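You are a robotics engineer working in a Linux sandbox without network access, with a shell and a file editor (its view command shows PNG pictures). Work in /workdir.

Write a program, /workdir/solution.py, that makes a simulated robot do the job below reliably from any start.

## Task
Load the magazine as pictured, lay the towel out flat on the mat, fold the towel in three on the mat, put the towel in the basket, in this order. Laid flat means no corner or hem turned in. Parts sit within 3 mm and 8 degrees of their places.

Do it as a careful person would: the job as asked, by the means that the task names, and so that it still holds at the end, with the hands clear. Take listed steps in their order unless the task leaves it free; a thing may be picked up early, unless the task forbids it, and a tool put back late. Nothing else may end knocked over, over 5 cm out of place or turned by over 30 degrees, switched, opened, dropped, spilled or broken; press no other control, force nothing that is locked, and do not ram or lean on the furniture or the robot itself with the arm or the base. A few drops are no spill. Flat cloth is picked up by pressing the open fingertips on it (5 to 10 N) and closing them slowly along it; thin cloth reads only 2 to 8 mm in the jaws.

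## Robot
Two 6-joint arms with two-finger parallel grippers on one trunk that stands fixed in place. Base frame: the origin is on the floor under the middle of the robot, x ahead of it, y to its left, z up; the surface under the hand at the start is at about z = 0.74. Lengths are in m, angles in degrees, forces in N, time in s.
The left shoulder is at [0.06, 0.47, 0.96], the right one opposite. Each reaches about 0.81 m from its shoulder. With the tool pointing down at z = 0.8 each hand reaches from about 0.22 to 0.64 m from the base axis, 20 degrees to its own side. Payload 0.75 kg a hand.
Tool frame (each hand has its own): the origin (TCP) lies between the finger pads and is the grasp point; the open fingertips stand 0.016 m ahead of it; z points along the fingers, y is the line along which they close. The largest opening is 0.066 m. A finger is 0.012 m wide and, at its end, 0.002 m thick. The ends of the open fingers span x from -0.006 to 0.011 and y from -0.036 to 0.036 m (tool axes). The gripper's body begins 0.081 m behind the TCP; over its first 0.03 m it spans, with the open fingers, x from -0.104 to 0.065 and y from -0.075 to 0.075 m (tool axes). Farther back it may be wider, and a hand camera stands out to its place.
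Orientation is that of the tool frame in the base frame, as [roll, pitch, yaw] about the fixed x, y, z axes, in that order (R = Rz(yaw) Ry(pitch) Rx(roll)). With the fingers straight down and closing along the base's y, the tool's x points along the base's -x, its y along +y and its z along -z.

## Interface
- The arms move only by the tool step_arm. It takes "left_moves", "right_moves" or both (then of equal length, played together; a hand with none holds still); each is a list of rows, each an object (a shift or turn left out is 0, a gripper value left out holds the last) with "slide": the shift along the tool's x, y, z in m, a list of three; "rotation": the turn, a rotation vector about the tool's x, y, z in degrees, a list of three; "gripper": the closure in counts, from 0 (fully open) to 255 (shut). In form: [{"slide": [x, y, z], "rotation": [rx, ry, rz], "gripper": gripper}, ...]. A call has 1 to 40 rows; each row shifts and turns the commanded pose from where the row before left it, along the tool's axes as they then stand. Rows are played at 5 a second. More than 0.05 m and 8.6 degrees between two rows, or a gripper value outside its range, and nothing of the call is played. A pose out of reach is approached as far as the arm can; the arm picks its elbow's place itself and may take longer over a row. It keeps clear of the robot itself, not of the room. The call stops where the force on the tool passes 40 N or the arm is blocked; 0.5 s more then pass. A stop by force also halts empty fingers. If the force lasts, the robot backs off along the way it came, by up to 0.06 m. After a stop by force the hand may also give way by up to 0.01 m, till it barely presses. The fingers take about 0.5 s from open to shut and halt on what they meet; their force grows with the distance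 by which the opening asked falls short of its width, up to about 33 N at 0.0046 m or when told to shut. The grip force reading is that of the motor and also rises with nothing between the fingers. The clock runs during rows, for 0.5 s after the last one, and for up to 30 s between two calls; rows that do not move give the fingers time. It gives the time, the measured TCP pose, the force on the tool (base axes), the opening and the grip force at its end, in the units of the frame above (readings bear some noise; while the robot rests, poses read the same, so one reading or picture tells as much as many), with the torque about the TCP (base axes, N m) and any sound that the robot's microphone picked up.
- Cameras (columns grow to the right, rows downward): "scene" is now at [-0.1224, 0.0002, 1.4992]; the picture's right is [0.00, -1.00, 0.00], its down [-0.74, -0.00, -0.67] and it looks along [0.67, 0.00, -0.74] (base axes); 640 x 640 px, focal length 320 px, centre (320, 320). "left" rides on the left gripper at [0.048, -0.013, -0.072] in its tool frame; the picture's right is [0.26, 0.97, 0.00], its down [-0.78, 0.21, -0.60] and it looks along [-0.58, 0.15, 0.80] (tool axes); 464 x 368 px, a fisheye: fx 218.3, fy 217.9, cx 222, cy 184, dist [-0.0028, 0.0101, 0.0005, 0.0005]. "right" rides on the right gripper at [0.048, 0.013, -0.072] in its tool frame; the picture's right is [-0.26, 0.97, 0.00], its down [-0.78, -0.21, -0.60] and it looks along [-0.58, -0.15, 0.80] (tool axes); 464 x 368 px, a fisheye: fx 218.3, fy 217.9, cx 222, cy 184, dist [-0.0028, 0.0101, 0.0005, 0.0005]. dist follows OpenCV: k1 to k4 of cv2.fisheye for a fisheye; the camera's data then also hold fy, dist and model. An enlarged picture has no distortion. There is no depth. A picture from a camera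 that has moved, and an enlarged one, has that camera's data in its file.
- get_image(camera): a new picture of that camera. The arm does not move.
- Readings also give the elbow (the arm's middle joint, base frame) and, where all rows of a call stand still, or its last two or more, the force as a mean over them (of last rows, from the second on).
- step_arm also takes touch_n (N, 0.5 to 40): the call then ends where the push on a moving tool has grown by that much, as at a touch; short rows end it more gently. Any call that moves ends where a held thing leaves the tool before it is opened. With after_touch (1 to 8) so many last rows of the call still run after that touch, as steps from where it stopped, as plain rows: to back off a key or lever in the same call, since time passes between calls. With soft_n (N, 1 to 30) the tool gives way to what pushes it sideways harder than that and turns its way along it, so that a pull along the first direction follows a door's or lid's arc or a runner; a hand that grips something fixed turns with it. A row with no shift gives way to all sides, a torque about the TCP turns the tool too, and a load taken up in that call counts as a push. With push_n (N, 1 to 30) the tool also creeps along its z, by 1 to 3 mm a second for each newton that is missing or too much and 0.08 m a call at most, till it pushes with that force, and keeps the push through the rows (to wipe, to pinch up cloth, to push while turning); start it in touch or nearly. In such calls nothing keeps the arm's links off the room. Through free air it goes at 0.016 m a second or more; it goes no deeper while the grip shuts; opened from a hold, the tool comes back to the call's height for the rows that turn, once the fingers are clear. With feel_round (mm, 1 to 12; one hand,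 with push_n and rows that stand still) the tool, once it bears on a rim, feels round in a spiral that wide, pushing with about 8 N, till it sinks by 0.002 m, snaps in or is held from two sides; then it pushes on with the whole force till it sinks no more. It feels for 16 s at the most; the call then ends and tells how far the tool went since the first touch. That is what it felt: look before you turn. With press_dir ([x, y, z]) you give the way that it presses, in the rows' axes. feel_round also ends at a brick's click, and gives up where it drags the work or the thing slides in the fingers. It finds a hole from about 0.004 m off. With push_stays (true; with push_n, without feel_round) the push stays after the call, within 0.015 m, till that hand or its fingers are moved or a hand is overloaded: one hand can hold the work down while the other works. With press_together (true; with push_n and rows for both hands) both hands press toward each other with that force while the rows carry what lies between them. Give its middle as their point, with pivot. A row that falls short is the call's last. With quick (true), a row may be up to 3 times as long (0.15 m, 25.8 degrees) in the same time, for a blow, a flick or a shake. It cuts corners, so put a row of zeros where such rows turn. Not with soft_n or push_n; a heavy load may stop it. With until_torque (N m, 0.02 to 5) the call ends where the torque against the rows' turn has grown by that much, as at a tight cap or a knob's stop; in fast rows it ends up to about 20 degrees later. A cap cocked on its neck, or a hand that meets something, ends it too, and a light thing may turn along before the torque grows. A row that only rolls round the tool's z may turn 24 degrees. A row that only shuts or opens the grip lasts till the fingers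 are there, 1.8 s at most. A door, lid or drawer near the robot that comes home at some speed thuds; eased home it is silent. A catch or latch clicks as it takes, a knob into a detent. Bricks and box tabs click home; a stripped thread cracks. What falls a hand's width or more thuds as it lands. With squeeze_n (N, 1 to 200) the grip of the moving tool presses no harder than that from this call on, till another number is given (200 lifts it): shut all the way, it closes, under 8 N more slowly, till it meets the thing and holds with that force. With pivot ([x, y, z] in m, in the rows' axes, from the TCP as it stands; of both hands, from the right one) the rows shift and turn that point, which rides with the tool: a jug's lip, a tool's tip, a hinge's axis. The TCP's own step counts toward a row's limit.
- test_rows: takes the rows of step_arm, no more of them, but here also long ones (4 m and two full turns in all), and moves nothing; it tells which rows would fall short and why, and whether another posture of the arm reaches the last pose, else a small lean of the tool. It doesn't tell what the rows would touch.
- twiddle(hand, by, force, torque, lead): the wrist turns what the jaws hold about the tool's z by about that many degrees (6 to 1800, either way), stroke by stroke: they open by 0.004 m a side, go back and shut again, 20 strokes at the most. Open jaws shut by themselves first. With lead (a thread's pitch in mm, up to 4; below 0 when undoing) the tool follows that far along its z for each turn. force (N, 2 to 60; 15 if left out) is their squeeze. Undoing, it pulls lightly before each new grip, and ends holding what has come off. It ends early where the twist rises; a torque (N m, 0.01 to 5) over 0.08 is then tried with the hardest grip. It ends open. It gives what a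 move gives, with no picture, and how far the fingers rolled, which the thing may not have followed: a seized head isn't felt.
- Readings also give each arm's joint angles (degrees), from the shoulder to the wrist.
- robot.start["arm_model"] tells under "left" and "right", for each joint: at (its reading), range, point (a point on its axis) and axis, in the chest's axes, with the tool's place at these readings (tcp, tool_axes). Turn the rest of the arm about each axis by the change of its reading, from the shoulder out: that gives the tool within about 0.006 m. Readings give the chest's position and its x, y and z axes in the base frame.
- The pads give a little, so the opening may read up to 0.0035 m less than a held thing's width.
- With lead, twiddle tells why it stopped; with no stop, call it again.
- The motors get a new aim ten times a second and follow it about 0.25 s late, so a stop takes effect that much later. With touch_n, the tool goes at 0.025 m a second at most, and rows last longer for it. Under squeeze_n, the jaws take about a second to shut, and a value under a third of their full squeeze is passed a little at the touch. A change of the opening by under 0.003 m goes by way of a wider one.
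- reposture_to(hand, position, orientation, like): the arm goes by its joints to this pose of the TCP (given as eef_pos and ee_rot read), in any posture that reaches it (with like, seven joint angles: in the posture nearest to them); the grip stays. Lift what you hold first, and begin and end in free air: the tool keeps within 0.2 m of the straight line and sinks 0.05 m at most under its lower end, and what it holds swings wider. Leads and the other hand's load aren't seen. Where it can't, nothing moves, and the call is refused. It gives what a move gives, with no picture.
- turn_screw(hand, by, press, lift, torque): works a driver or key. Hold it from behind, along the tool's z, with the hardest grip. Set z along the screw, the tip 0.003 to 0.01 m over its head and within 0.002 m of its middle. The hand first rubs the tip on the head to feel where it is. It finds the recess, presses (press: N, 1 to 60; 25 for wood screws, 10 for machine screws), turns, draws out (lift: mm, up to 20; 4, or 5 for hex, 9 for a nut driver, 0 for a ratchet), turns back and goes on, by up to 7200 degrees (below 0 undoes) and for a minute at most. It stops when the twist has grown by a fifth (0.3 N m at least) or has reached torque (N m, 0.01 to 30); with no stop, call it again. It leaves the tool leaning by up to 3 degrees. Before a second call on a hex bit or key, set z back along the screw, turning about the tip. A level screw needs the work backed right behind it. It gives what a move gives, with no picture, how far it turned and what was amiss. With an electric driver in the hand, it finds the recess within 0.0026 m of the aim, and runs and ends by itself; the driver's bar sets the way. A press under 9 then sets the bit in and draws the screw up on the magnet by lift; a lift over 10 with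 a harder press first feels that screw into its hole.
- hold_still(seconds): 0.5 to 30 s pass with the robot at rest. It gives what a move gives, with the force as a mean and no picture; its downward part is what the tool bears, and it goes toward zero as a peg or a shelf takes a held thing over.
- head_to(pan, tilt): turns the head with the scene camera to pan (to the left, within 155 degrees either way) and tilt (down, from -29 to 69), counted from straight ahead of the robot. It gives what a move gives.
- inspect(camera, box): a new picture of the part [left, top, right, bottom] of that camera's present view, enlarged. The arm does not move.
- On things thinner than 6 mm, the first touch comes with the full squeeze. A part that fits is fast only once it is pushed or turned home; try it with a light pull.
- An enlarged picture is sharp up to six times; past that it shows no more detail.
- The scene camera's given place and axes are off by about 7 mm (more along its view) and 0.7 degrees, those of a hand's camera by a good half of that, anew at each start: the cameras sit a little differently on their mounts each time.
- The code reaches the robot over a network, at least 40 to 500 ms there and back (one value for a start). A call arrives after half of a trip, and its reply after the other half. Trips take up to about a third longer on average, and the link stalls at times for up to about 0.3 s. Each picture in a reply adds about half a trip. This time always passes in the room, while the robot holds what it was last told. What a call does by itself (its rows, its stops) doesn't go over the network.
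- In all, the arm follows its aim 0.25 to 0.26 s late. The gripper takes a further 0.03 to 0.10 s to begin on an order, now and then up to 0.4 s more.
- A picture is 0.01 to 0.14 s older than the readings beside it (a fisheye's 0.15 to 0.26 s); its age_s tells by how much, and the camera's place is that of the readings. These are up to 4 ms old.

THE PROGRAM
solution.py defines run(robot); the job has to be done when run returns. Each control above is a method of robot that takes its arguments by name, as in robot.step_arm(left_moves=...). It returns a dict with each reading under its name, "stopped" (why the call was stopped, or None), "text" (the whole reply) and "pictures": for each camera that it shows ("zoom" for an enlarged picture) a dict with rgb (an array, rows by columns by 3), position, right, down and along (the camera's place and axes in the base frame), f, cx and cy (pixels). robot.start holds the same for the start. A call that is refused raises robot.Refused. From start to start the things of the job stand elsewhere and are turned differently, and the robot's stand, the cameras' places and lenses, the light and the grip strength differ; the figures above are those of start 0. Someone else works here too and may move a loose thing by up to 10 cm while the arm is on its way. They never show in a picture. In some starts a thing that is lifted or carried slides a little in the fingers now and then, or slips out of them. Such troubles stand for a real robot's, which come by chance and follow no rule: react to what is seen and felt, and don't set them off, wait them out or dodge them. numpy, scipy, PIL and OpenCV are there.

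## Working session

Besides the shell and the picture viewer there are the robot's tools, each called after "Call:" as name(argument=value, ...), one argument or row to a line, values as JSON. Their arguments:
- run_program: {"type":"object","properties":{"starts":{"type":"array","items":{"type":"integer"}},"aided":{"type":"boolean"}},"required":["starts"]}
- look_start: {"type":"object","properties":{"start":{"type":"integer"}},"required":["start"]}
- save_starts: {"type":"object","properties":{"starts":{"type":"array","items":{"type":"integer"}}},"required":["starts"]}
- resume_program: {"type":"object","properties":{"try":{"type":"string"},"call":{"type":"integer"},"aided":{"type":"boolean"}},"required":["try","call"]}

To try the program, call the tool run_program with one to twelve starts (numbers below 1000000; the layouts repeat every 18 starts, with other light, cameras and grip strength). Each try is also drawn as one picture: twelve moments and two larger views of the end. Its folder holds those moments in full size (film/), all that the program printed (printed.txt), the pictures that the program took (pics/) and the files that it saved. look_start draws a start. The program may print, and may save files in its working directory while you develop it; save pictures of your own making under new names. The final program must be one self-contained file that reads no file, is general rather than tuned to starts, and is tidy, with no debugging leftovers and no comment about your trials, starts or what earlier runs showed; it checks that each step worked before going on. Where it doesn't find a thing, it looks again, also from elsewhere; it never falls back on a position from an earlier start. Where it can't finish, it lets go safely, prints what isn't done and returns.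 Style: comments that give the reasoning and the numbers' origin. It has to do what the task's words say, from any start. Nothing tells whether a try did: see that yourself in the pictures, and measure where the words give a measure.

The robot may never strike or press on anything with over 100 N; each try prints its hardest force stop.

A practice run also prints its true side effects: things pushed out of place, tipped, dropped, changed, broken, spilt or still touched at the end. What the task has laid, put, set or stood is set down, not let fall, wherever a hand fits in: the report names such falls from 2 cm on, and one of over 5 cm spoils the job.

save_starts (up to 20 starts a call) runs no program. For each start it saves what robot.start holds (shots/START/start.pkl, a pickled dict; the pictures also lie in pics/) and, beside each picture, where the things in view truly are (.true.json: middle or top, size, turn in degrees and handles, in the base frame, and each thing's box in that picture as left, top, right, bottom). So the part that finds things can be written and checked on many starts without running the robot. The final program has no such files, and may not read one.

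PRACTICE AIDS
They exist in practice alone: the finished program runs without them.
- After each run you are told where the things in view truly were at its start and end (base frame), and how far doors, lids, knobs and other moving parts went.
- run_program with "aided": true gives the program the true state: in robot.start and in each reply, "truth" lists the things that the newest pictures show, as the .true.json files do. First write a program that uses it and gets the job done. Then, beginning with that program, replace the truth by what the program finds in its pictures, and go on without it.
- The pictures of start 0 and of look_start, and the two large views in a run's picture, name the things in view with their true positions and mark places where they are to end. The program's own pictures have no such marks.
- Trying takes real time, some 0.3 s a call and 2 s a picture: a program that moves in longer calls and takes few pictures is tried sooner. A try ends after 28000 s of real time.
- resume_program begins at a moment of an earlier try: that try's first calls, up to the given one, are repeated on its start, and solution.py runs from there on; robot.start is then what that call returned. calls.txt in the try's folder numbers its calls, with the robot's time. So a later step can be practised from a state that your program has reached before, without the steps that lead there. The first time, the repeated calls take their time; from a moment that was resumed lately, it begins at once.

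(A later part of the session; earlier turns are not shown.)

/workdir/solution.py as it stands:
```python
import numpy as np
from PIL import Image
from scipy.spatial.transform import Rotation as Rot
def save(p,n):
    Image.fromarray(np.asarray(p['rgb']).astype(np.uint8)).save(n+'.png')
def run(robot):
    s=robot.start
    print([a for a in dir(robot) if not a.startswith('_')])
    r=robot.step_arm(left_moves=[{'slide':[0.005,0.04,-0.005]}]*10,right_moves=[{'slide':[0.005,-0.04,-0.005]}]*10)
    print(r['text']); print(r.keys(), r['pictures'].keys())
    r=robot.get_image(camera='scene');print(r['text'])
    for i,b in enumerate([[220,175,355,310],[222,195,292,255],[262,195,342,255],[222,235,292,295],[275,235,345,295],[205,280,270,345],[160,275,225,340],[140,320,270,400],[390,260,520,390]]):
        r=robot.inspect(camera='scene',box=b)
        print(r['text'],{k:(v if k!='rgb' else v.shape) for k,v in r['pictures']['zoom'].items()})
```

Call:
run_program(
  starts=[0],
  aided=true,
)

```text
start 0: the program ran to its end; ended at 10 s after 11 calls; force stops 0; side effects: none; picture: runs/002_start0/film.png
truly, at the start (base frame, m): plain weld tip middle [0.448, 0.213, 0.751], turned 18.0 degrees; plain weld tip middle [0.493, 0.367, 0.751], turned -99.0 degrees; plain weld tip middle [0.407, 0.33, 0.751], turned 72.0 degrees; plain weld tip middle [0.455, 0.5, 0.751], turned 86.0 degrees; plain weld tip middle [0.417, 0.292, 0.751], turned 19.0 degrees; coated weld tip middle [0.507, 0.185, 0.751], turned -117.0 degrees; coated weld tip middle [0.344, 0.35, 0.751], turned -109.0 degrees; coated weld tip middle [0.396, 0.485, 0.751], turned -16.0 degrees; coated weld tip middle [0.432, 0.372, 0.751], turned 55.0 degrees; coated weld tip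 middle [0.478, 0.319, 0.751], turned 169.0 degrees; magazine cover middle [0.62, 0.415, 0.75], turned 9.0 degrees; towel middle [0.464, -0.33, 0.759], its own corners [[0.489, -0.303, 0.741], [0.511, -0.411, 0.741], [0.496, -0.441, 0.748], [0.361, -0.245, 0.741]], 35% lying open; mat top [0.52, -0.025, 0.744], turned -90.0 degrees; basket top [0.672, -0.422, 0.744], turned -93.0 degrees
truly, at the end (base frame, m): plain weld tip middle [0.448, 0.213, 0.751], turned 18.0 degrees; plain weld tip middle [0.493, 0.367, 0.751], turned -99.0 degrees; plain weld tip middle [0.407, 0.33, 0.751], turned 72.0 degrees; plain weld tip middle [0.455, 0.5, 0.751], turned 86.0 degrees; plain weld tip middle [0.417, 0.292, 0.751], turned 19.0 degrees; coated weld tip middle [0.507, 0.185, 0.751], turned -117.0 degrees; coated weld tip middle [0.344, 0.35, 0.751], turned -109.0 degrees; coated weld tip middle [0.396, 0.485, 0.751], turned -16.0 degrees; coated weld tip middle [0.432, 0.372, 0.751], turned 55.0 degrees; coated weld tip middle [0.478, 0.319, 0.751], turned 169.0 degrees; magazine cover middle [0.62, 0.415, 0.75], turned 9.0 degrees; towel middle [0.464, -0.33, 0.759], its own corners [[0.489, -0.303, 0.741], [0.511, -0.411, 0.741], [0.496, -0.441, 0.748], [0.361, -0.245, 0.741]], 35% lying open; mat top [0.52, -0.025, 0.744], turned -90.0 degrees; basket top [0.672, -0.422, 0.744], turned -93.0 degrees
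, cx and cy of its own {'position': array([-1.2240e-01,  2.0000e-04,  1.4992e+00]), 'right': array([ 0.002, -1.   ,  0.   ]), 'down': array([-0.7401, -0.0015, -0.6725]), 'along': array([ 0.6725,  0.0014, -0.7401]), 'f': 2930.6, 'cx': 896.0, 'cy': 1188.6, 'age_s': 0.113, 'rgb': (640, 640, 3)}
8.00 times; it has an f, cx and cy of its own {'position': array([-1.2240e-01,  2.0000e-04,  1.4992e+00]), 'right': array([ 0.002, -1.   ,  0.   ]), 'down': array([-0.7401, -0.0015, -0.6725]), 'along': array([ 0.6725,  0.0014, -0.7401]), 'f': 2564.3, 'cx': 464.0, 'cy': 1080.0, 'age_s': 0.1, 'rgb': (640, 640, 3)}
9.14 times; it has an f, cx and cy of its own {'position': array([-1.2240e-01,  2.0000e-04,  1.4992e+00]), 'right': array([ 0.002, -1.   ,  0.   ]), 'down': array([-0.7401, -0.0015, -0.6725]), 'along': array([ 0.6725,  0.0014, -0.7401]), 'f': 2930.6, 'cx': 896.0, 'cy': 822.9, 'age_s': 0.107, 'rgb': (640, 640, 3)}
9.14 times; it has an f, cx and cy of its own {'position': array([-1.2240e-01,  2.0000e-04,  1.4992e+00]), 'right': array([ 0.002, -1.   ,  0.   ]), 'down': array([-0.7401, -0.0015, -0.6725]), 'along': array([ 0.6725,  0.0014, -0.7401]), 'f': 2930.6, 'cx': 411.4, 'cy': 822.9, 'age_s': 0.107, 'rgb': (640, 640, 3)}
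9.85 times; it has an f, cx and cy of its own {'position': array([-1.2240e-01,  2.0000e-04,  1.4992e+00]), 'right': array([ 0.002, -1.   ,  0.   ]), 'down': array([-0.7401, -0.0015, -0.6725]), 'along': array([ 0.6725,  0.0014, -0.7401]), 'f': 3156.0, 'cx': 1132.3, 'cy': 393.8, 'age_s': 0.127, 'rgb': (640, 640, 3)}
9.85 times; it has an f, cx and cy of its own {'position': array([-1.2240e-01,  2.0000e-04,  1.4992e+00]), 'right': array([ 0.002, -1.   ,  0.   ]), 'down': array([-0.7401, -0.0015, -0.6725]), 'along': array([ 0.6725,  0.0014, -0.7401]), 'f': 3156.0, 'cx': 1575.4, 'cy': 443.1, 'age_s': 0.123, 'rgb': (640, 640, 3)}
4.92 times; it has an f, cx and cy of its own {'position': array([-1.2240e-01,  2.0000e-04,  1.4992e+00]), 'right': array([ 0.002, -1.   ,  0.   ]), 'down': array([-0.7401, -0.0015, -0.6725]), 'along': array([ 0.6725,  0.0014, -0.7401]), 'f': 1578.0, 'cx': 886.2, 'cy': 123.1, 'age_s': 0.097, 'rgb': (640, 640, 3)}
4.92 times; it has an f, cx and cy of its own {'position': array([-1.2240e-01,  2.0000e-04,  1.4992e+00]), 'right': array([ 0.002, -1.   ,  0.   ]), 'down': array([-0.7401, -0.0015, -0.6725]), 'along': array([ 0.6725,  0.0014, -0.7401]), 'f': 1578.0, 'cx': -344.6, 'cy': 295.4, 'age_s': 0.123, 'rgb': (640, 640, 3)}
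```

```bash
cd /workdir; ls -R runs/002_start0; head -c 3000 runs/002_start0/printed.txt; cat runs/002_start0/calls.txt
```

```text
runs/002_start0:
calls.txt
film
film.png
pics
printed.txt
solution.py

runs/002_start0/film:
00_0s.png
01_0s.png
02_3s.png
03_3s.png
04_3s.png
05_3s.png
06_9s.png
07_9s.png
08_9s.png
09_9s.png
10_10s.png
11_10s.png

runs/002_start0/pics:
000_left.json
000_left.png
000_right.json
000_right.png
000_scene.json
000_scene.png
002_scene.json
002_scene.png
003_zoom.json
003_zoom.png
004_zoom.json
004_zoom.png
005_zoom.json
005_zoom.png
006_zoom.json
006_zoom.png
007_zoom.json
007_zoom.png
008_zoom.json
008_zoom.png
009_zoom.json
009_zoom.png
010_zoom.json
010_zoom.png
012_zoom.json
012_zoom.png
['Refused', 'start']
time_s: 2.8
left_eef_pos: [0.2715, 0.5423, 1.1131]
left_ee_rot: [-179.2, -0.7, 179.7]
left_contact_force: [-1.0, 0.1, -6.4]
left_ft_torque: [0.03, -0.28, 0.03]
left_grip_width: 0.066
left_gripper_force: 0.0
left_joint angles: [-19.3, -24.1, 0.0, 103.6, 0.5, 101.5, -19.5]
left_elbow: [-0.004, 0.4478, 1.258]
right_eef_pos: [0.2762, -0.5348, 1.0583]
right_ee_rot: [179.4, -0.1, -179.7]
right_contact_force: [-5.0, 2.8, -5.5]
right_ft_torque: [-0.09, -0.25, 0.0]
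right_grip_width: 0.066
right_gripper_force: 0.1
right_joint angles: [-17.2, -25.1, 0.0, 114.9, 0.5, 90.5, -17.5]
right_elbow: [-0.01, -0.448, 1.257]
left joints allow a turn about the tool's z of: [150.0, -190.0]
right joints allow a turn about the tool's z of: [190.0, -150.0]
chest position: [-0.0002, -0.0001, 0.96]
chest axes: [[1.0, 0.0, 0.0], [0.0, 1.0, 0.0], [0.0, 0.0, 1.0]]
head pan, tilt: [0.1, 47.7]
dict_keys(['stopped', 'text', 'time_s', 'left_eef_pos', 'left_ee_rot', 'left_contact_force', 'left_ft_torque', 'left_grip_width', 'left_gripper_force', 'left_joint angles', 'left_elbow', 'right_eef_pos', 'right_ee_rot', 'right_contact_force', 'right_ft_torque', 'right_grip_width', 'right_gripper_force', 'right_joint angles', 'right_elbow', "left joints allow a turn about the tool's z of", "right joints allow a turn about the tool's z of", 'chest position', 'chest axes', 'head pan, tilt', 'truth', 'pictures']) dict_keys([])
taken
4.74 times; it has an f, cx and cy of its own {'position': array([-1.2240e-01,  2.0000e-04,  1.4992e+00]), 'right': array([ 0.002, -1.   ,  0.   ]), 'down': array([-0.7401, -0.0015, -0.6725]), 'along': array([ 0.6725,  0.0014, -0.7401]), 'f': 1519.6, 'cx': 474.1, 'cy': 687.4, 'age_s': 0.097, 'rgb': (640, 640, 3)}
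9.14 times; it has an f, cx and cy of its own {'position': array([-1.2240e-01,  2.0000e-04,  1.4992e+00]), 'right': array([ 0.002, -1.   ,  0.   ]), 'down': array([-0.7401, -0.0015, -0.6725]), 'along': array([ 0.6725,  0.0014, -0.7401]), 'f': 2930.6, 'cx': 896.0, 'cy': 1188.6, 'age_s': 0.113, 'rgb': (640, 640, 3)}
8.00 times; it has an f, cx and cy of its own {'position': array([-1.2240e-01,  2.0000e-04,  1.4992e+00]), 'right': array([ 0.002, -1.   ,  0.   ]), 'down': array([-0.7401, -0.0015, -0.6725]), 'along': array([ 0.6725,  0.0014, -0.7401]), 'f': 2564.3, 'cx': 464.0, 'cy': 1080.0, 'age_s': 0.1, 'rgb': (640, 640, 3)}
9.14 times; it has an f, cx and cy of its own {'position': array([-1.2240e-01,  2.0000e-04,  1.4992e+00]), 'right': array([ 0.002, -1.   ,  0.   ]), 'down': array([-0.7401, -0.0015, -0.6725]), 'along': array([ 0.6725,  0.0014, -0.7401]), 'f': 2930.6, 'cx': 896.0, 'cy': 822.9, 'age_s': 0.107, 'rgb': (640, 640, 3)}
9.14 times; it has an f, cx and cy of its own {'position': array([-1.2240e-01,  2.0000e-04,  1.4992e+00]), 'right': array([ 0.002, -1.   ,  0.   ]), 'down': array([-0.7401, -0.0015, -0.6725]), 'along': array([ 0.6725,  0.0014, -0.7401]), 'f': 2930.6, 'cx': 411.4, 'cy': 822.9, 'age_s': 0.107, 'rgb': (640, 640, 1 2.8 s step_arm
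2 3.2 s get_image
3 3.9 s inspect
4 4.5 s inspect
5 5.2 s inspect
6 6.0 s inspect
7 6.7 s inspect
8 7.5 s inspect
9 8.2 s inspect
10 8.9 s inspect
11 9.6 s inspect
```

View /workdir/runs/002_start0/pics/003_zoom.png

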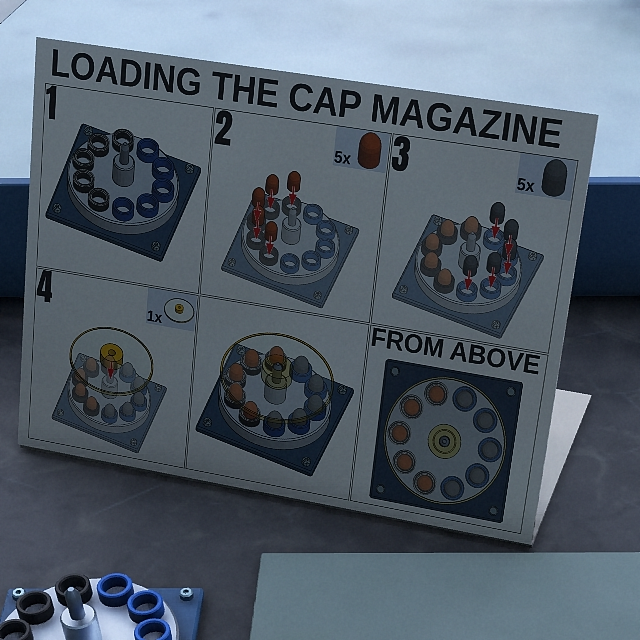

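```bash
cd /workdir; cat > mont.py <<'E'
import sys
from PIL import Image, ImageDraw
def mont(files,out,cols=3,w=600):
    ims=[Image.open(f).convert('RGB') for f in files]
    ims=[i.resize((w,int(i.height*w/i.width)),Image.LANCZOS) for i in ims]
    h=max(i.height for i in ims); rows=(len(ims)+cols-1)//cols
    W=Image.new('RGB',(cols*w,rows*h))
    for k,i in enumerate(ims):
        ImageDraw.Draw(i).text((3,3),'/'.join(files[k].split('/')[-3:]).replace('/pics',''),fill=(255,255,0))
        W.paste(i,(k%cols*w,k//cols*h))
    W.save(out)
if __name__=='__main__':
    mont(sys.argv[4:],sys.argv[1],int(sys.argv[2]),int(sys.argv[3]))
E
python3 mont.py m.png 3 640 runs/002_start0/pics/00[4-9]_zoom.png
```

```text
(no output)
```

View /workdir/m.png

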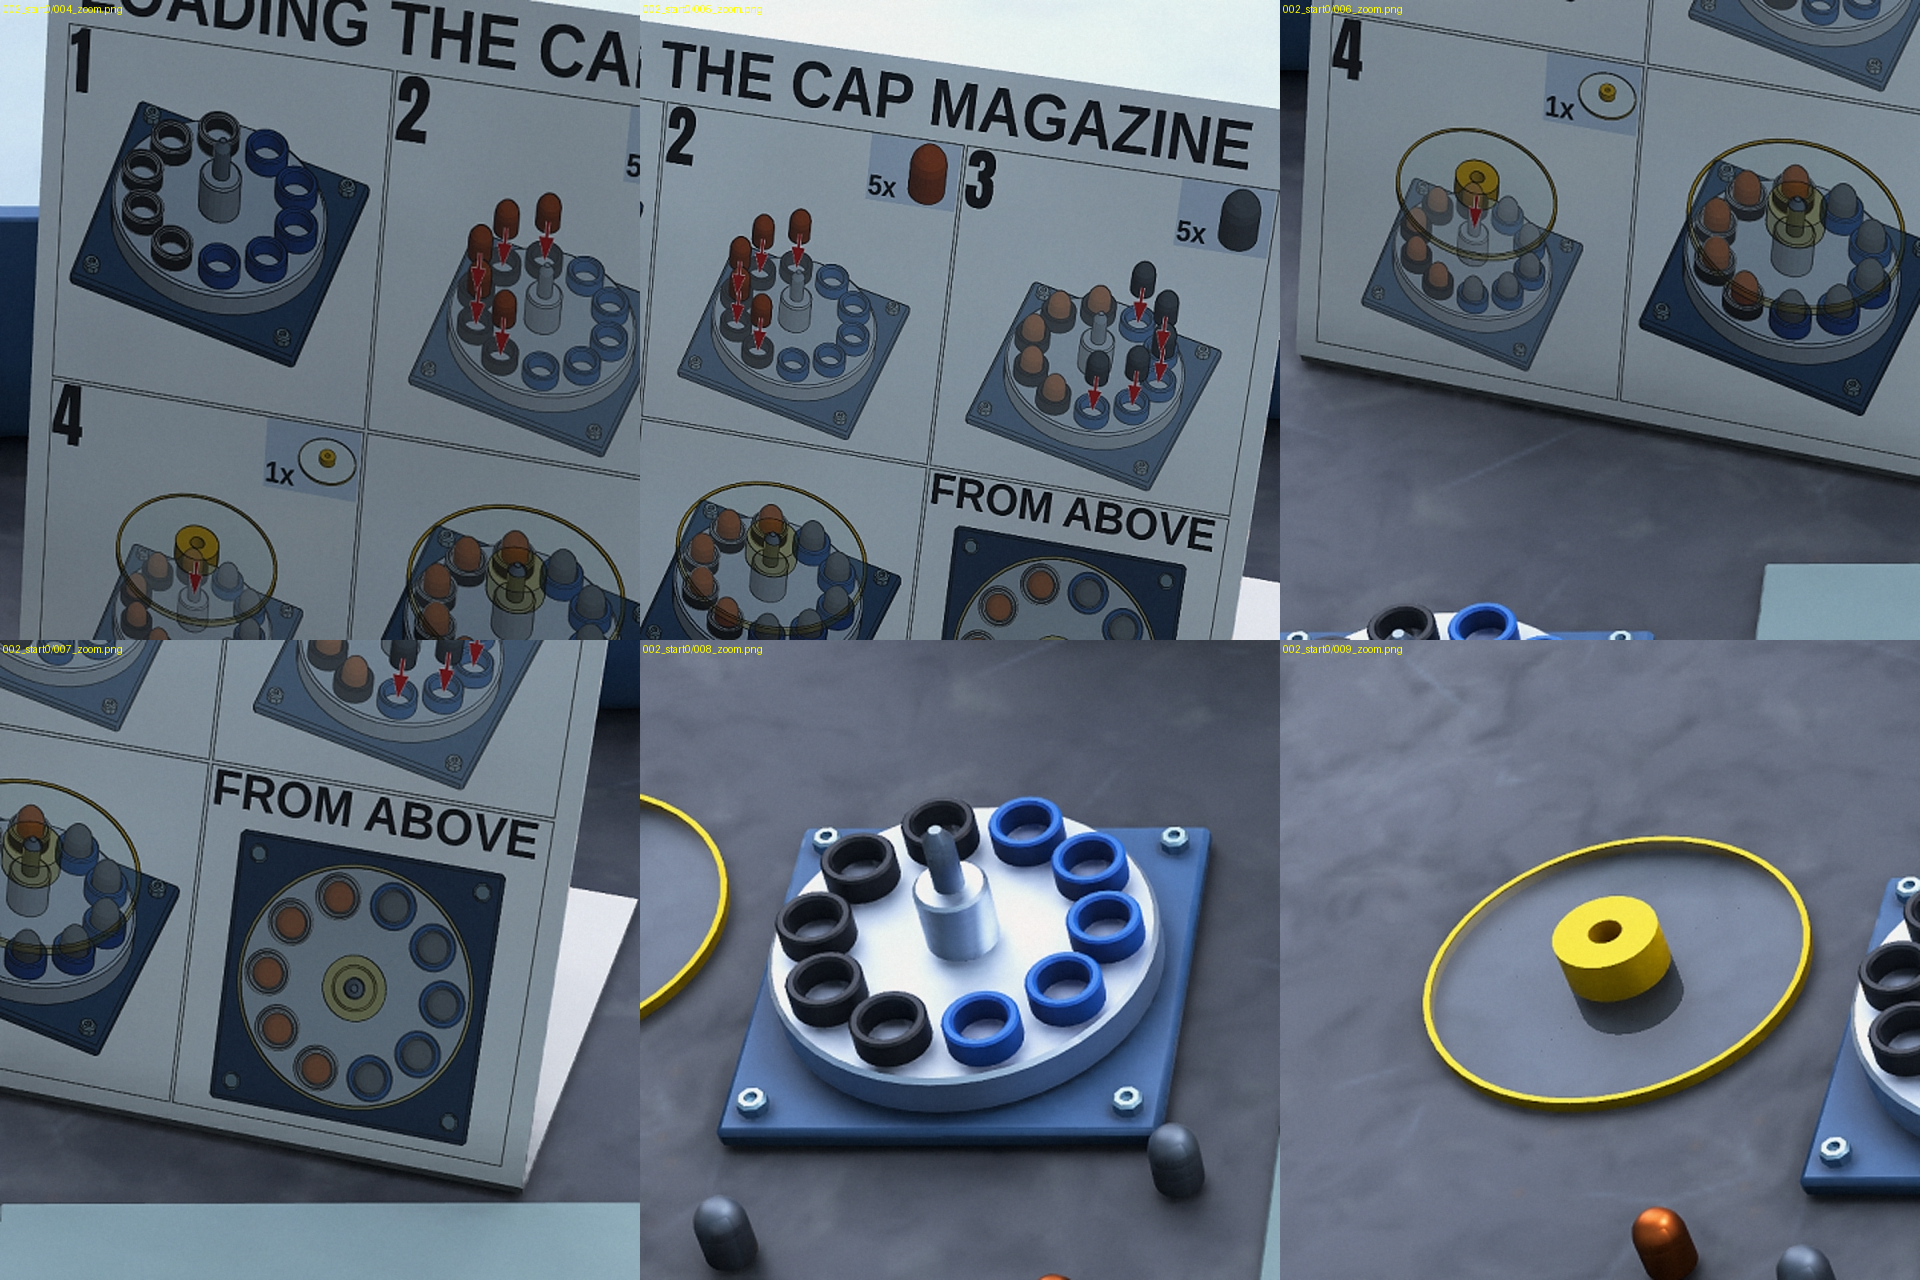

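View /workdir/runs/002_start0/film.png

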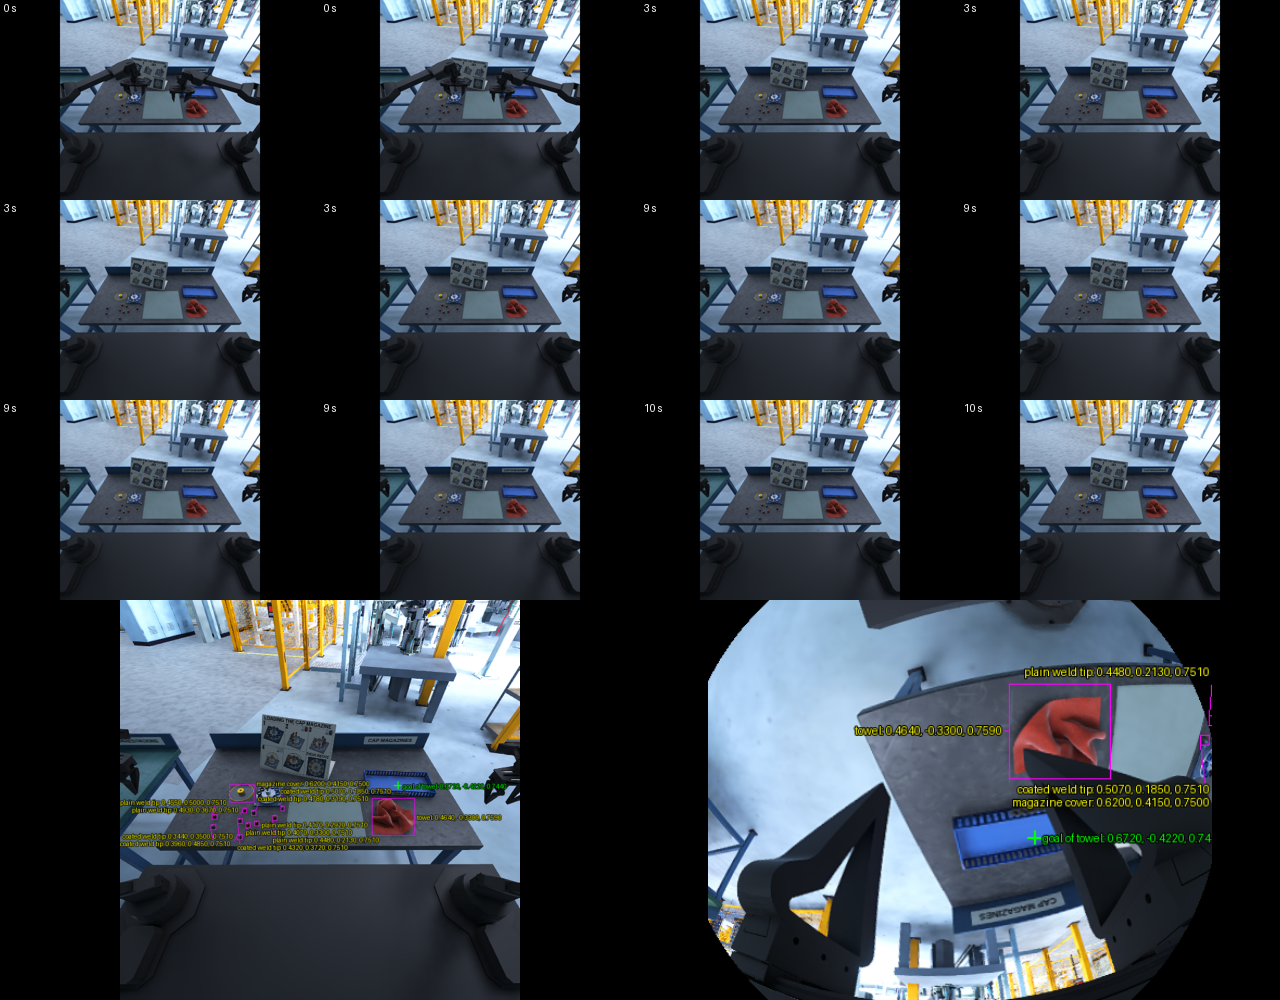

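```bash
cd /workdir; python3 mont.py m.png 2 800 runs/002_start0/pics/01[02]_zoom.png
```

```text
(no output)
```

View /workdir/m.png

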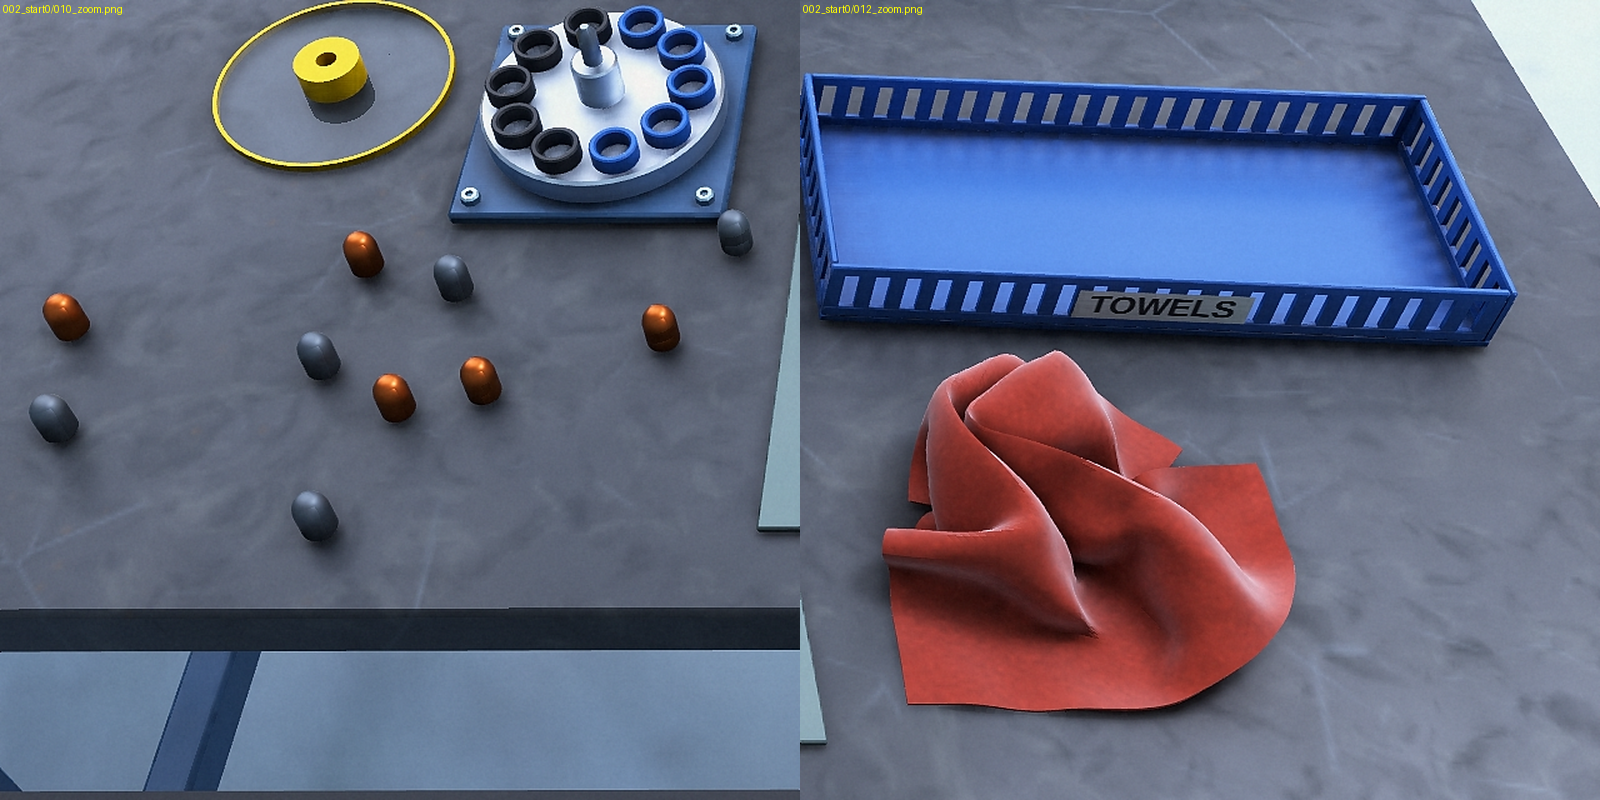

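```bash
mkdir -p /workdir/dev; cd /workdir; cat > dev/base.py <<'E'
import numpy as np, cv2, pickle, time
from scipy.spatial.transform import Rotation as Rot
np.set_printoptions(precision=4,suppress=True,linewidth=160)
def pose(r,h):
    return np.array(r[h+'_eef_pos'],float), Rot.from_euler('xyz',r[h+'_ee_rot'],degrees=True).as_matrix()
DOWN=np.diag([-1.,1,-1])
def Rz(a): return Rot.from_euler('z',a,degrees=True).as_matrix()
def Ry(a): return Rot.from_euler('y',a,degrees=True).as_matrix()
def Rx(a): return Rot.from_euler('x',a,degrees=True).as_matrix()
def rv(R): return Rot.from_matrix(R).as_rotvec(degrees=True)
def project(c,P):
    d=np.asarray(P,float)-c['position']
    x,y,z=d@c['right'],d@c['down'],d@c['along']
    return np.stack([c['cx']+c['f']*x/z,c['cy']+c.get('fy',c['f'])*y/z],-1)
class Bot:
    def __init__(s,robot):
        s.robot=robot; s.r=robot.start
        s.cmd={h:pose(s.r,h) for h in('left','right')}
        s.scene=robot.start['pictures'].get('scene')
    def rows(s,h,p,R,n):
        p0,R0=s.cmd[h]; w=rv(R0.T@R)/n; dR=Rot.from_rotvec(w,degrees=True).as_matrix()
        out=[];Rk=R0
        for k in range(n):
            out.append({'slide':(Rk.T@(p-p0)/n).tolist(),'rotation':w.tolist()}); Rk=Rk@dR
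        return out
    def go(s,left=None,right=None,step=0.04,grip=None,hold=0,**kw):
        T={h:t for h,t in(('left',left),('right',right)) if t is not None}
        T={h:(np.array(t[0],float),t[1] if t[1] is not None else s.cmd[h][1]) for h,t in T.items()}
        n=max(int(np.ceil(max(np.linalg.norm(p-s.cmd[h][0])/step,np.linalg.norm(rv(s.cmd[h][1].T@R))/8,1))) for h,(p,R) in T.items())
        M={h:s.rows(h,p,R,n)+[{} for _ in range(hold)] for h,(p,R) in T.items()}
        if grip is not None:
            for h in M: M[h][0]['gripper']=grip
        n+=hold
        for i in range(0,n,40):
            s.r=s.robot.step_arm(**{h+'_moves':m[i:i+40] for h,m in M.items()},**kw)
            if s.r['stopped']: break
        for h in T: s.cmd[h]=T[h]
        if s.r['stopped']:
            print('STOP',s.r['stopped'])
            for h in T: s.cmd[h]=pose(s.r,h)
        return s.r
    def show(s,h,tag=''):
        p,R=pose(s.r,h)
        print(tag,h,'t',s.r['time_s'],'p',p,'err mm',((p-s.cmd[h][0])*1e3).round(1),'rot',rv(R@s.cmd[h][1].T).round(1),'F',s.r[h+'_contact_force'],'w',s.r[h+'_grip_width'],s.r[h+'_gripper_force'])
    def zoom(s,P,half):
        u=project(s.scene,P); d=(np.array(P)-s.scene['position'])@s.scene['along']; h=half*s.scene['f']/d
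        u=np.clip(u,h,640-h)
        return s.robot.inspect(camera='scene',box=[int(u[0]-h),int(u[1]-h),int(u[0]+h),int(u[1]+h)])['pictures']['zoom']
    def head(s,pan,tilt):
        s.r=s.robot.head_to(pan=pan,tilt=tilt)
        s.scene=s.robot.get_image(camera='scene')['pictures']['scene']
E
cat > dev/e1.py <<'E'
def run(robot):
    b=Bot(robot); t0=time.time()
    b.go(left=([0.3,0.3,1.0],DOWN),right=([0.3,-0.5,1.05],DOWN)); b.show('left','go')
    for i in range(3):
        b.go(left=b.cmd['left']); b.show('left','zero')
    for d in [(0.002,0,0)]*5+[(-0.002,0,0)]*6+[(0,0.002,0)]*5+[(0,-0.002,0)]*6+[(0,0,0.002)]*6+[(0,0,-0.002)]*6:
        b.go(left=(b.cmd['left'][0]+d,None)); b.show('left',str(d))
    print('wall',time.time()-t0)
    r=robot.head_to(pan=0,tilt=50); print(r['text'], r['pictures'].keys())
    b.head(10,45)
    b.go(left=([0.3,0.15,1.0],DOWN)); b.zoom([0.3,0.15,1.03],0.1)
    r=robot.get_image(camera='left'); print(r.keys())
    b.go(left=([0.3,0.15,1.0],Rz(-90)@Rx(0)@DOWN)); b.zoom([0.3,0.15,1.03],0.1)
    b.go(left=([0.3,0.15,1.0],Ry(-45)@DOWN),grip=180); b.zoom([0.3,0.15,1.03],0.1);b.show('left')
    r=robot.get_image(camera='left')
    r=robot.inspect(camera='left',box=[150,100,300,250]); print(r['text'],{k:(v if k!='rgb' else v.shape) for k,v in r['pictures']['zoom'].items()})
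    b.go(left=([0.3,0.15,1.0],Ry(-45)@DOWN),grip=255); b.show('left')
    r=robot.get_image(camera='left')
    r=robot.inspect(camera='left',box=[0,0,464,368]); print(r['text'],{k:(v if k!='rgb' else v.shape) for k,v in r['pictures']['zoom'].items()})
    r=robot.inspect(camera='left',box=[100,60,340,300]); print(r['text'],{k:(v if k!='rgb' else v.shape) for k,v in r['pictures']['zoom'].items()})
    print(robot.test_rows(left_moves=[{'slide':[0,0,0.5]}]))
    print('wall',time.time()-t0)
    print(r.get('truth'))
E
cat dev/base.py dev/e1.py > solution.py
```

```text
(no output)
```

Call:
run_program(
  starts=[0],
  aided=true,
)

```text
start 0: the program ran to its end; ended at 67 s after 55 calls; force stops 0; side effects: none; picture: runs/003_start0/film.png
truly, at the start (base frame, m): plain weld tip middle [0.448, 0.213, 0.751], turned 18.0 degrees; plain weld tip middle [0.493, 0.367, 0.751], turned -99.0 degrees; plain weld tip middle [0.407, 0.33, 0.751], turned 72.0 degrees; plain weld tip middle [0.455, 0.5, 0.751], turned 86.0 degrees; plain weld tip middle [0.417, 0.292, 0.751], turned 19.0 degrees; coated weld tip middle [0.507, 0.185, 0.751], turned -117.0 degrees; coated weld tip middle [0.344, 0.35, 0.751], turned -109.0 degrees; coated weld tip middle [0.396, 0.485, 0.751], turned -16.0 degrees; coated weld tip middle [0.432, 0.372, 0.751], turned 55.0 degrees; coated weld tip middle [0.478, 0.319, 0.751], turned 169.0 degrees; magazine cover middle [0.62, 0.415, 0.75], turned 9.0 degrees; towel middle [0.464, -0.33, 0.759], its own corners [[0.489, -0.303, 0.741], [0.511, -0.411, 0.741], [0.496, -0.441, 0.748], [0.361, -0.245, 0.741]], 35% lying open; mat top [0.52, -0.025, 0.744], turned -90.0 degrees; basket top [0.672, -0.422, 0.744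], turned -93.0 degrees
truly, at the end (base frame, m): plain weld tip middle [0.448, 0.213, 0.751], turned 18.0 degrees; plain weld tip middle [0.493, 0.367, 0.751], turned -99.0 degrees; plain weld tip middle [0.407, 0.33, 0.751], turned 72.0 degrees; plain weld tip middle [0.455, 0.5, 0.751], turned 86.0 degrees; plain weld tip middle [0.417, 0.292, 0.751], turned 19.0 degrees; coated weld tip middle [0.507, 0.185, 0.751], turned -117.0 degrees; coated weld tip middle [0.344, 0.35, 0.751], turned -109.0 degrees; coated weld tip middle [0.396, 0.485, 0.751], turned -16.0 degrees; coated weld tip middle [0.432, 0.372, 0.751], turned 55.0 degrees; coated weld tip middle [0.478, 0.319, 0.751], turned 169.0 degrees; magazine cover middle [0.62, 0.415, 0.75], turned 9.0 degrees; towel middle [0.464, -0.33, 0.759], its own corners [[0.489, -0.303, 0.741], [0.511, -0.411, 0.741], [0.496, -0.441, 0.748], [0.361, -0.245, 0.741]], 35% lying open; mat top [0.52, -0.025, 0.744], turned -90.0 degrees; basket top [0.672, -0.422, 0.744], turned -93.0 degrees
245, 0.741], [0.376, -0.401, 0.76], [0.496, -0.441, 0.748]], 'top_z': 0.795, 'own_corners': [[0.489, -0.303, 0.741], [0.511, -0.411, 0.741], [0.496, -0.441, 0.748], [0.361, -0.245, 0.741]], 'lies_open': 0.35}, {'name': 'mat', 'top': [0.52, -0.025, 0.744], 'size': [0.36, 0.36], 'yaw': -90.0}, {'name': 'basket', 'top': [0.672, -0.422, 0.744], 'size': [0.338, 0.148], 'yaw': -93.0}], 'pictures': {}}
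wall 84.62437057495117
[{'name': 'plain weld tip', 'centre': [0.448, 0.213, 0.751], 'size': [0.016, 0.016, 0.023], 'yaw': 18.0, 'tilt': 0, 'foot_top_z': [0.74, 0.763]}, {'name': 'plain weld tip', 'centre': [0.493, 0.367, 0.751], 'size': [0.016, 0.016, 0.023], 'yaw': -99.0, 'tilt': 0, 'foot_top_z': [0.74, 0.763]}, {'name': 'plain weld tip', 'centre': [0.407, 0.33, 0.751], 'size': [0.016, 0.016, 0.023], 'yaw': 72.0, 'tilt': 0, 'foot_top_z': [0.74, 0.763]}, {'name': 'plain weld tip', 'centre': [0.455, 0.5, 0.751], 'size': [0.016, 0.016, 0.023], 'yaw': 86.0, 'tilt': 0, 'foot_top_z': [0.74, 0.763]}, {'name': 'plain weld tip', 'centre': [0.417, 0.292, 0.751], 'size': [0.016, 0.016, 0.023], 'yaw': 19.0, 'tilt': 0, 'foot_top_z': [0.74, 0.763]}, {'name': 'coated weld tip', 'centre': [0.507, 0.185, 0.751], 'size': [0.016, 0.016, 0.023], 'yaw': -117.0, 'tilt': 0, 'foot_top_z': [0.74, 0.763]}, {'name': 'coated weld tip', 'centre': [0.344, 0.35, 0.751], 'size': [0.016, 0.016, 0.023], 'yaw': -109.0, 'tilt': 0, 'foot_top_z': [0.74, 0.763]}, {'name': 'coated weld tip', 'centre': [0.396, 0.485, 0.751], 'size': [0.016, 0.016, 0.023], 'yaw': -16.0, 'tilt': 0, 'foot_top_z': [0.74, 0.763]}, {'name': 'coated weld tip', 'centre': [0.432, 0.372, 0.751], 'size': [0.016, 0.016, 0.023], 'yaw': 55.0, 'tilt': 0, 'foot_top_z': [0.74, 0.763]}, {'name': 'coated weld tip', 'centre': [0.478, 0.319, 0.751], 'size': [0.016, 0.016, 0.023], 'yaw': 169.0, 'tilt': 0, 'foot_top_z': [0.74, 0.763]}, {'name': 'magazine cover', 'centre': [0.62, 0.415, 0.75], 'size': [0.122, 0.116, 0.02], 'yaw': 9.0, 'tilt': 0, 'foot_top_z': [0.74, 0.76]}, {'name': 'towel', 'centre': [0.464, -0.33, 0.759], 'corners': [[0.53, -0.293, 0.777], [0.361, -0.245, 0.741], [0.376, -0.401, 0.76], [0.496, -0.441, 0.748]], 'top_z': 0.795, 'own_corners':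 [[0.489, -0.303, 0.741], [0.511, -0.411, 0.741], [0.496, -0.441, 0.748], [0.361, -0.245, 0.741]], 'lies_open': 0.35}, {'name': 'mat', 'top': [0.52, -0.025, 0.744], 'size': [0.36, 0.36], 'yaw': -90.0}, {'name': 'basket', 'top': [0.672, -0.422, 0.744], 'size': [0.338, 0.148], 'yaw': -93.0}]
```

```bash
cd /workdir; d=$(ls -d runs/* | tail -1); cat $d/printed.txt | cut -c1-600; ls $d/pics; python3 mont.py m.png 3 600 $(ls $d/pics/*.png | tail -9)
```

```text
go left t 2.8 p [0.3002 0.2958 0.9969] err mm [ 0.2 -4.2 -3.1] rot [ 0.5  0.9 -0. ] F [9.3, -6.8, 2.4] w 0.066 0.0
zero left t 3.9 p [0.2996 0.2966 0.9962] err mm [-0.4 -3.4 -3.8] rot [0.4 0.9 0.2] F [8.9, -7.4, 2.9] w 0.066 0.1
zero left t 5.1 p [0.2995 0.2968 0.9962] err mm [-0.5 -3.2 -3.8] rot [0.4 0.9 0.2] F [8.4, -5.9, 1.5] w 0.066 0.0
zero left t 6.3 p [0.2994 0.2969 0.9962] err mm [-0.6 -3.1 -3.8] rot [0.4 0.9 0.2] F [8.4, -6.5, 1.3] w 0.066 0.0
(0.002, 0, 0) left t 7.5 p [0.3007 0.2986 0.9963] err mm [-1.3 -1.4 -3.7] rot [0.4 0.9 0.2] F [2.6, -3.4, -1.2] w 0.066 0.1
(0.002, 0, 0) left t 8.6 p [0.3015 0.2994 0.9963] err mm [-2.5 -0.6 -3.7] rot [0.3 0.8 0.2] F [-1.8, 0.5, -2.5] w 0.066 0.0
(0.002, 0, 0) left t 9.8 p [0.3032 0.3002 0.9973] err mm [-2.8  0.2 -2.7] rot [0.2 0.7 0.3] F [-5.2, 2.3, -4.3] w 0.066 0.1
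(0.002, 0, 0) left t 11.1 p [0.3059 0.2998 0.9998] err mm [-2.1 -0.2 -0.2] rot [-0.1  0.2  0.3] F [-6.3, 2.5, -5.0] w 0.066 0.0
(0.002, 0, 0) left t 12.3 p [0.3075 0.3009 1.0006] err mm [-2.5  0.9  0.6] rot [-0.2  0.1  0.3] F [-7.1, 2.9, -2.8] w 0.066 0.0
(-0.002, 0, 0) left t 13.5 p [0.3078 0.3009 1.0008] err mm [-0.2  0.9  0.8] rot [-0.3  0.1  0.3] F [-3.1, 2.9, -1.8] w 0.066 0.0
(-0.002, 0, 0) left t 14.7 p [0.3073 0.3001 1.001 ] err mm [1.3 0.1 1. ] rot [-0.3  0.1  0.2] F [3.3, -0.8, 2.3] w 0.066 0.1
(-0.002, 0, 0) left t 15.9 p [0.3062 0.2997 1.0002] err mm [ 2.2 -0.3  0.2] rot [-0.2  0.2  0.2] F [6.1, -3.4, 3.8] w 0.066 0.0
(-0.002, 0, 0) left t 17.1 p [0.305  0.2993 0.9996] err mm [ 3.  -0.7 -0.4] rot [-0.1  0.3  0.2] F [7.3, -3.3, 2.1] w 0.066 0.1
(-0.002, 0, 0) left t 18.3 p [0.3029 0.3004 0.997 ] err mm [ 2.9  0.4 -3. ] rot [0.2 0.7 0.2] F [10.7, -5.0, 1.5] w 0.066 0.0
(-0.002, 0, 0) left t 19.5 p [0.3003 0.3011 0.9964] err mm [ 2.3  1.1 -3.6] rot [0.1 0.7 0.2] F [9.9, -5.5, 2.2] w 0.066 0.0
(0, 0.002, 0) left t 20.6 p [0.2995 0.3016 0.9971] err mm [ 1.5 -0.4 -2.9] rot [0.1 0.6 0.2] F [9.5, -6.2, 2.1] w 0.066 0.1
(0, 0.002, 0) left t 21.8 p [0.2991 0.3026 0.997 ] err mm [ 1.1 -1.4 -3. ] rot [0.1 0.6 0.2] F [9.5, -7.8, 1.7] w 0.066 0.0
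(0, 0.002, 0) left t 23.0 p [0.2986 0.3047 0.9967] err mm [ 0.6 -1.3 -3.3] rot [0.1 0.6 0.3] F [9.2, -7.1, 3.1] w 0.066 0.1
(0, 0.002, 0) left t 24.1 p [0.2987 0.3065 0.9974] err mm [ 0.7 -1.5 -2.6] rot [-0.   0.5  0.3] F [9.1, -7.6, 1.6] w 0.066 0.1
(0, 0.002, 0) left t 25.3 p [0.2988 0.3088 0.9971] err mm [ 0.8 -1.2 -2.9] rot [-0.   0.5  0.2] F [9.5, -6.4, 2.1] w 0.066 0.1
(0, -0.002, 0) left t 26.5 p [0.2984 0.3082 0.9969] err mm [ 0.4  0.2 -3.1] rot [-0.   0.5  0.2] F [3.5, -1.7, -2.9] w 0.066 0.0
(0, -0.002, 0) left t 27.7 p [0.2974 0.3065 0.9971] err mm [-0.6  0.5 -2.9] rot [-0.   0.5  0.2] F [4.3, -1.3, -2.0] w 0.066 0.1
(0, -0.002, 0) left t 28.8 p [0.2967 0.3058 0.9973] err mm [-1.3  1.8 -2.7] rot [-0.   0.5  0.2] F [-1.2, 2.3, -4.2] w 0.066 0.1
(0, -0.002, 0) left t 29.9 p [0.2961 0.3041 0.9976] err mm [-1.9  2.1 -2.4] rot [-0.   0.4  0.2] F [-1.6, 3.7, -2.7] w 0.066 0.1
(0, -0.002, 0) left t 31.1 p [0.2964 0.3028 0.9988] err mm [-1.6  2.8 -1.2] rot [-0.2  0.2  0.2] F [-3.6, 4.1, -3.1] w 0.066 0.0
(0, -0.002, 0) left t 32.3 p [0.297  0.3001 1.0011] err mm [-1.   2.1  1.1] rot [-0.4 -0.2  0.2] F [-5.4, 5.3, -2.5] w 0.066 0.1
(0, 0, 0.002) left t 33.5 p [0.297  0.2989 1.0021] err mm [-1.   0.9  0.1] rot [-0.5 -0.3  0.2] F [-5.5, 5.8, -4.5] w 0.066 0.1
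(0, 0, 0.002) left t 34.7 p [0.297  0.299  1.0033] err mm [-1.   1.  -0.7] rot [-0.4 -0.2  0.2] F [-5.3, 5.1, -5.1] w 0.066 0.1
(0, 0, 0.002) left t 35.9 p [0.2972 0.2987 1.005 ] err mm [-0.8  0.7 -1. ] rot [-0.4 -0.1  0.2] F [-5.3, 4.2, -5.4] w 0.066 0.1
(0, 0, 0.002) left t 37.1 p [0.2966 0.2992 1.0054] err mm [-1.4  1.2 -2.6] rot [-0.3 -0.   0.1] F [-2.7, 3.5, -4.9] w 0.066 0.1
(0, 0, 0.002) left t 38.3 p [0.2966 0.2992 1.0074] err mm [-1.4  1.2 -2.6] rot [-0.2  0.1  0.1] F [-2.9, 1.6, -5.1] w 0.066 0.1
(0, 0, 0.002) left t 39.5 p [0.2968 0.2991 1.0087] err mm [-1.2  1.1 -3.3] rot [-0.2  0.2  0.2] F [-3.4, 1.7, -5.8] w 0.066 0.0
(0, 0, -0.002) left t 40.6 p [0.297 0.299 1.009] err mm [-1.  1. -1.] rot [-0.2  0.1  0.2] F [-2.1, 0.4, -2.3] w 0.066 0.0
(0, 0, -0.002) left t 41.8 p [0.2981 0.2982 1.0092] err mm [0.1 0.2 1.2] rot [-0.4 -0.2  0.2] F [1.6, -1.3, 2.9] w 0.066 0.0
(0, 0, -0.002) left t 43.0 p [0.2986 0.298  1.0079] err mm [0.6 0.  1.9] rot [-0.6 -0.4  0.2] F [2.7, -2.1, 4.0] w 0.066 0.1
(0, 0, -0.002) left t 44.2 p [0.2988 0.2979 1.007 ] err mm [ 0.8 -0.1  3. ] rot [-0.6 -0.4  0.2] F [2.3, -2.3, 4.5] w 0.066 0.1
(0, 0, -0.002) left t 45.3 p [0.2987 0.298  1.0059] err mm [0.7 0.  3.9] rot [-0.7 -0.5  0.2] F [2.1, -1.6, 5.3] w 0.066 0.0
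(0, 0, -0.002) left t 46.6 p [0.2986 0.2982 1.0045] err mm [0.6 0.2 4.5] rot [-0.7 -0.5  0.2] F [1.3, -2.0, 5.3] w 0.066 0.2
wall 46.61481428146362
time_s: 48.1
left_eef_pos: [0.2985, 0.2984, 1.0041]
left_ee_rot: [-179.4, 0.5, -179.8]
left_contact_force: [-0.2, -0.5, 5.1]
left_ft_torque: [0.13, 0.26, 0.03]
left_grip_width: 0.066
left_gripper_force: 0.1
left_joint angles: [35.6, -11.6, 0.0, 113.6, 0.3, 77.3, 35.7]
left_elbow: [0.058, 0.471, 1.266]
right_eef_pos: [0.2994, -0.5015, 1.0479]
right_ee_rot: [178.9, 0.0, 179.9]
right_contact_force: [1.2, -0.2, 0.4]
right_ft_torque: [0.0, -0.02, -0.04]
right_grip_width: 0.066
right_gripper_force: 0.1
right_joint angles: [-8.4, -22.1, 0.0, 114.5, 1.0, 87.8, -8.3]
right_elbow: [0.0031, -0.4621, 1.26]
chest position: [-0.0002, -0.0001, 0.96]
chest axes: [[1.0, 0.0, 0.0], [0.0, 1.0, 0.0], [0.0, 0.0, 1.0]]
head pan, tilt: [-0.1, 50.1] dict_keys([])
dict_keys(['stopped', 'text', 'taken', 'truth', 'pictures'])
 left t 61.3 p [0.2997 0.1518 1.0047] err mm [-0.3  1.8  4.7] rot [-0.8 -0.2 -0.1] F [-0.2, 6.7, 0.1] w 0.0194 0.1
2.81 times; it has an f, cx and cy of its own {'position': array([0.2139, 0.1382, 1.0207]), 'right': array([-0.178 ,  0.9643, -0.1958]), 'down': array([0.1204, 0.2187, 0.9684]), 'along': array([ 0.9766,  0.1488, -0.155 ]), 'f': 614.4, 'cx': 221.7, 'cy': 262.0, 'age_s': 0.19, 'rgb': (464, 464, 3)}
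 left t 64.7 p [0.2998 0.1515 1.0047] err mm [-0.2  1.5  4.7] rot [-0.8 -0.4  0. ] F [-1.0, 5.0, 0.9] w 0.0 22.4
0.50 times; it has an f, cx and cy of its own {'position': array([0.2139, 0.138 , 1.0207]), 'right': array([-0.1778,  0.9644, -0.1956]), 'down': array([0.1196, 0.2185, 0.9685]), 'along': array([ 0.9768,  0.1488, -0.1542]), 'f': 108.2, 'cx': 231.8, 'cy': 231.8, 'age_s': 0.199, 'rgb': (464, 464, 3)}
1.52 times; it has an f, cx and cy of its own {'position': array([0.2139, 0.138 , 1.0207]), 'right': array([-0.1778,  0.9644, -0.1955]), 'down': array([0.1195, 0.2184, 0.9686]), 'along': array([ 0.9768,  0.1489, -0.1541]), 'f': 331.3, 'cx': 236.8, 'cy': 241.6, 'age_s': 0.209, 'rgb': (464, 464, 3)}
{'stopped': None, 'text': 'left hand would fall short: row 1 (row 1: joint 2 at its end (1 is at the shoulder); short by 0.036 m and 0.0 degrees; no clear posture reaches the last pose from here)', 'left hand would fall short': 'row 1 (row 1: joint 2 at its end (1 is at the shoulder); short by 0.036 m and 0.0 degrees; no clear posture reaches the last pose from here)', 'truth': [{'name': 'plain weld tip', 'centre': [0.448, 0.213, 0.751], 'size': [0.016, 0.016, 0.023], 'yaw': 18.0, 'tilt': 0, 'foot_top_z': [0.74, 0.763]}, {'name': 'plain weld tip', 'centre': [0.493, 0.367, 0.751], 'size': [0.01
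wall 84.62437057495117
[{'name': 'plain weld tip', 'centre': [0.448, 0.213, 0.751], 'size': [0.016, 0.016, 0.023], 'yaw': 18.0, 'tilt': 0, 'foot_top_z': [0.74, 0.763]}, {'name': 'plain weld tip', 'centre': [0.493, 0.367, 0.751], 'size': [0.016, 0.016, 0.023], 'yaw': -99.0, 'tilt': 0, 'foot_top_z': [0.74, 0.763]}, {'name': 'plain weld tip', 'centre': [0.407, 0.33, 0.751], 'size': [0.016, 0.016, 0.023], 'yaw': 72.0, 'tilt': 0, 'foot_top_z': [0.74, 0.763]}, {'name': 'plain weld tip', 'centre': [0.455, 0.5, 0.751], 'size': [0.016, 0.016, 0.023], 'yaw': 86.0, 'tilt': 0, 'foot_top_z': [0.74, 0.763]}, {'name': 'plain weld 
000_left.json
000_left.png
000_right.json
000_right.png
000_scene.json
000_scene.png
049_scene.json
049_scene.png
051_zoom.json
051_zoom.png
052_left.json
052_left.png
055_zoom.json
055_zoom.png
057_zoom.json
057_zoom.png
058_left.json
058_left.png
060_zoom.json
060_zoom.png
062_left.json
062_left.png
063_zoom.json
063_zoom.png
064_zoom.json
064_zoom.png
```

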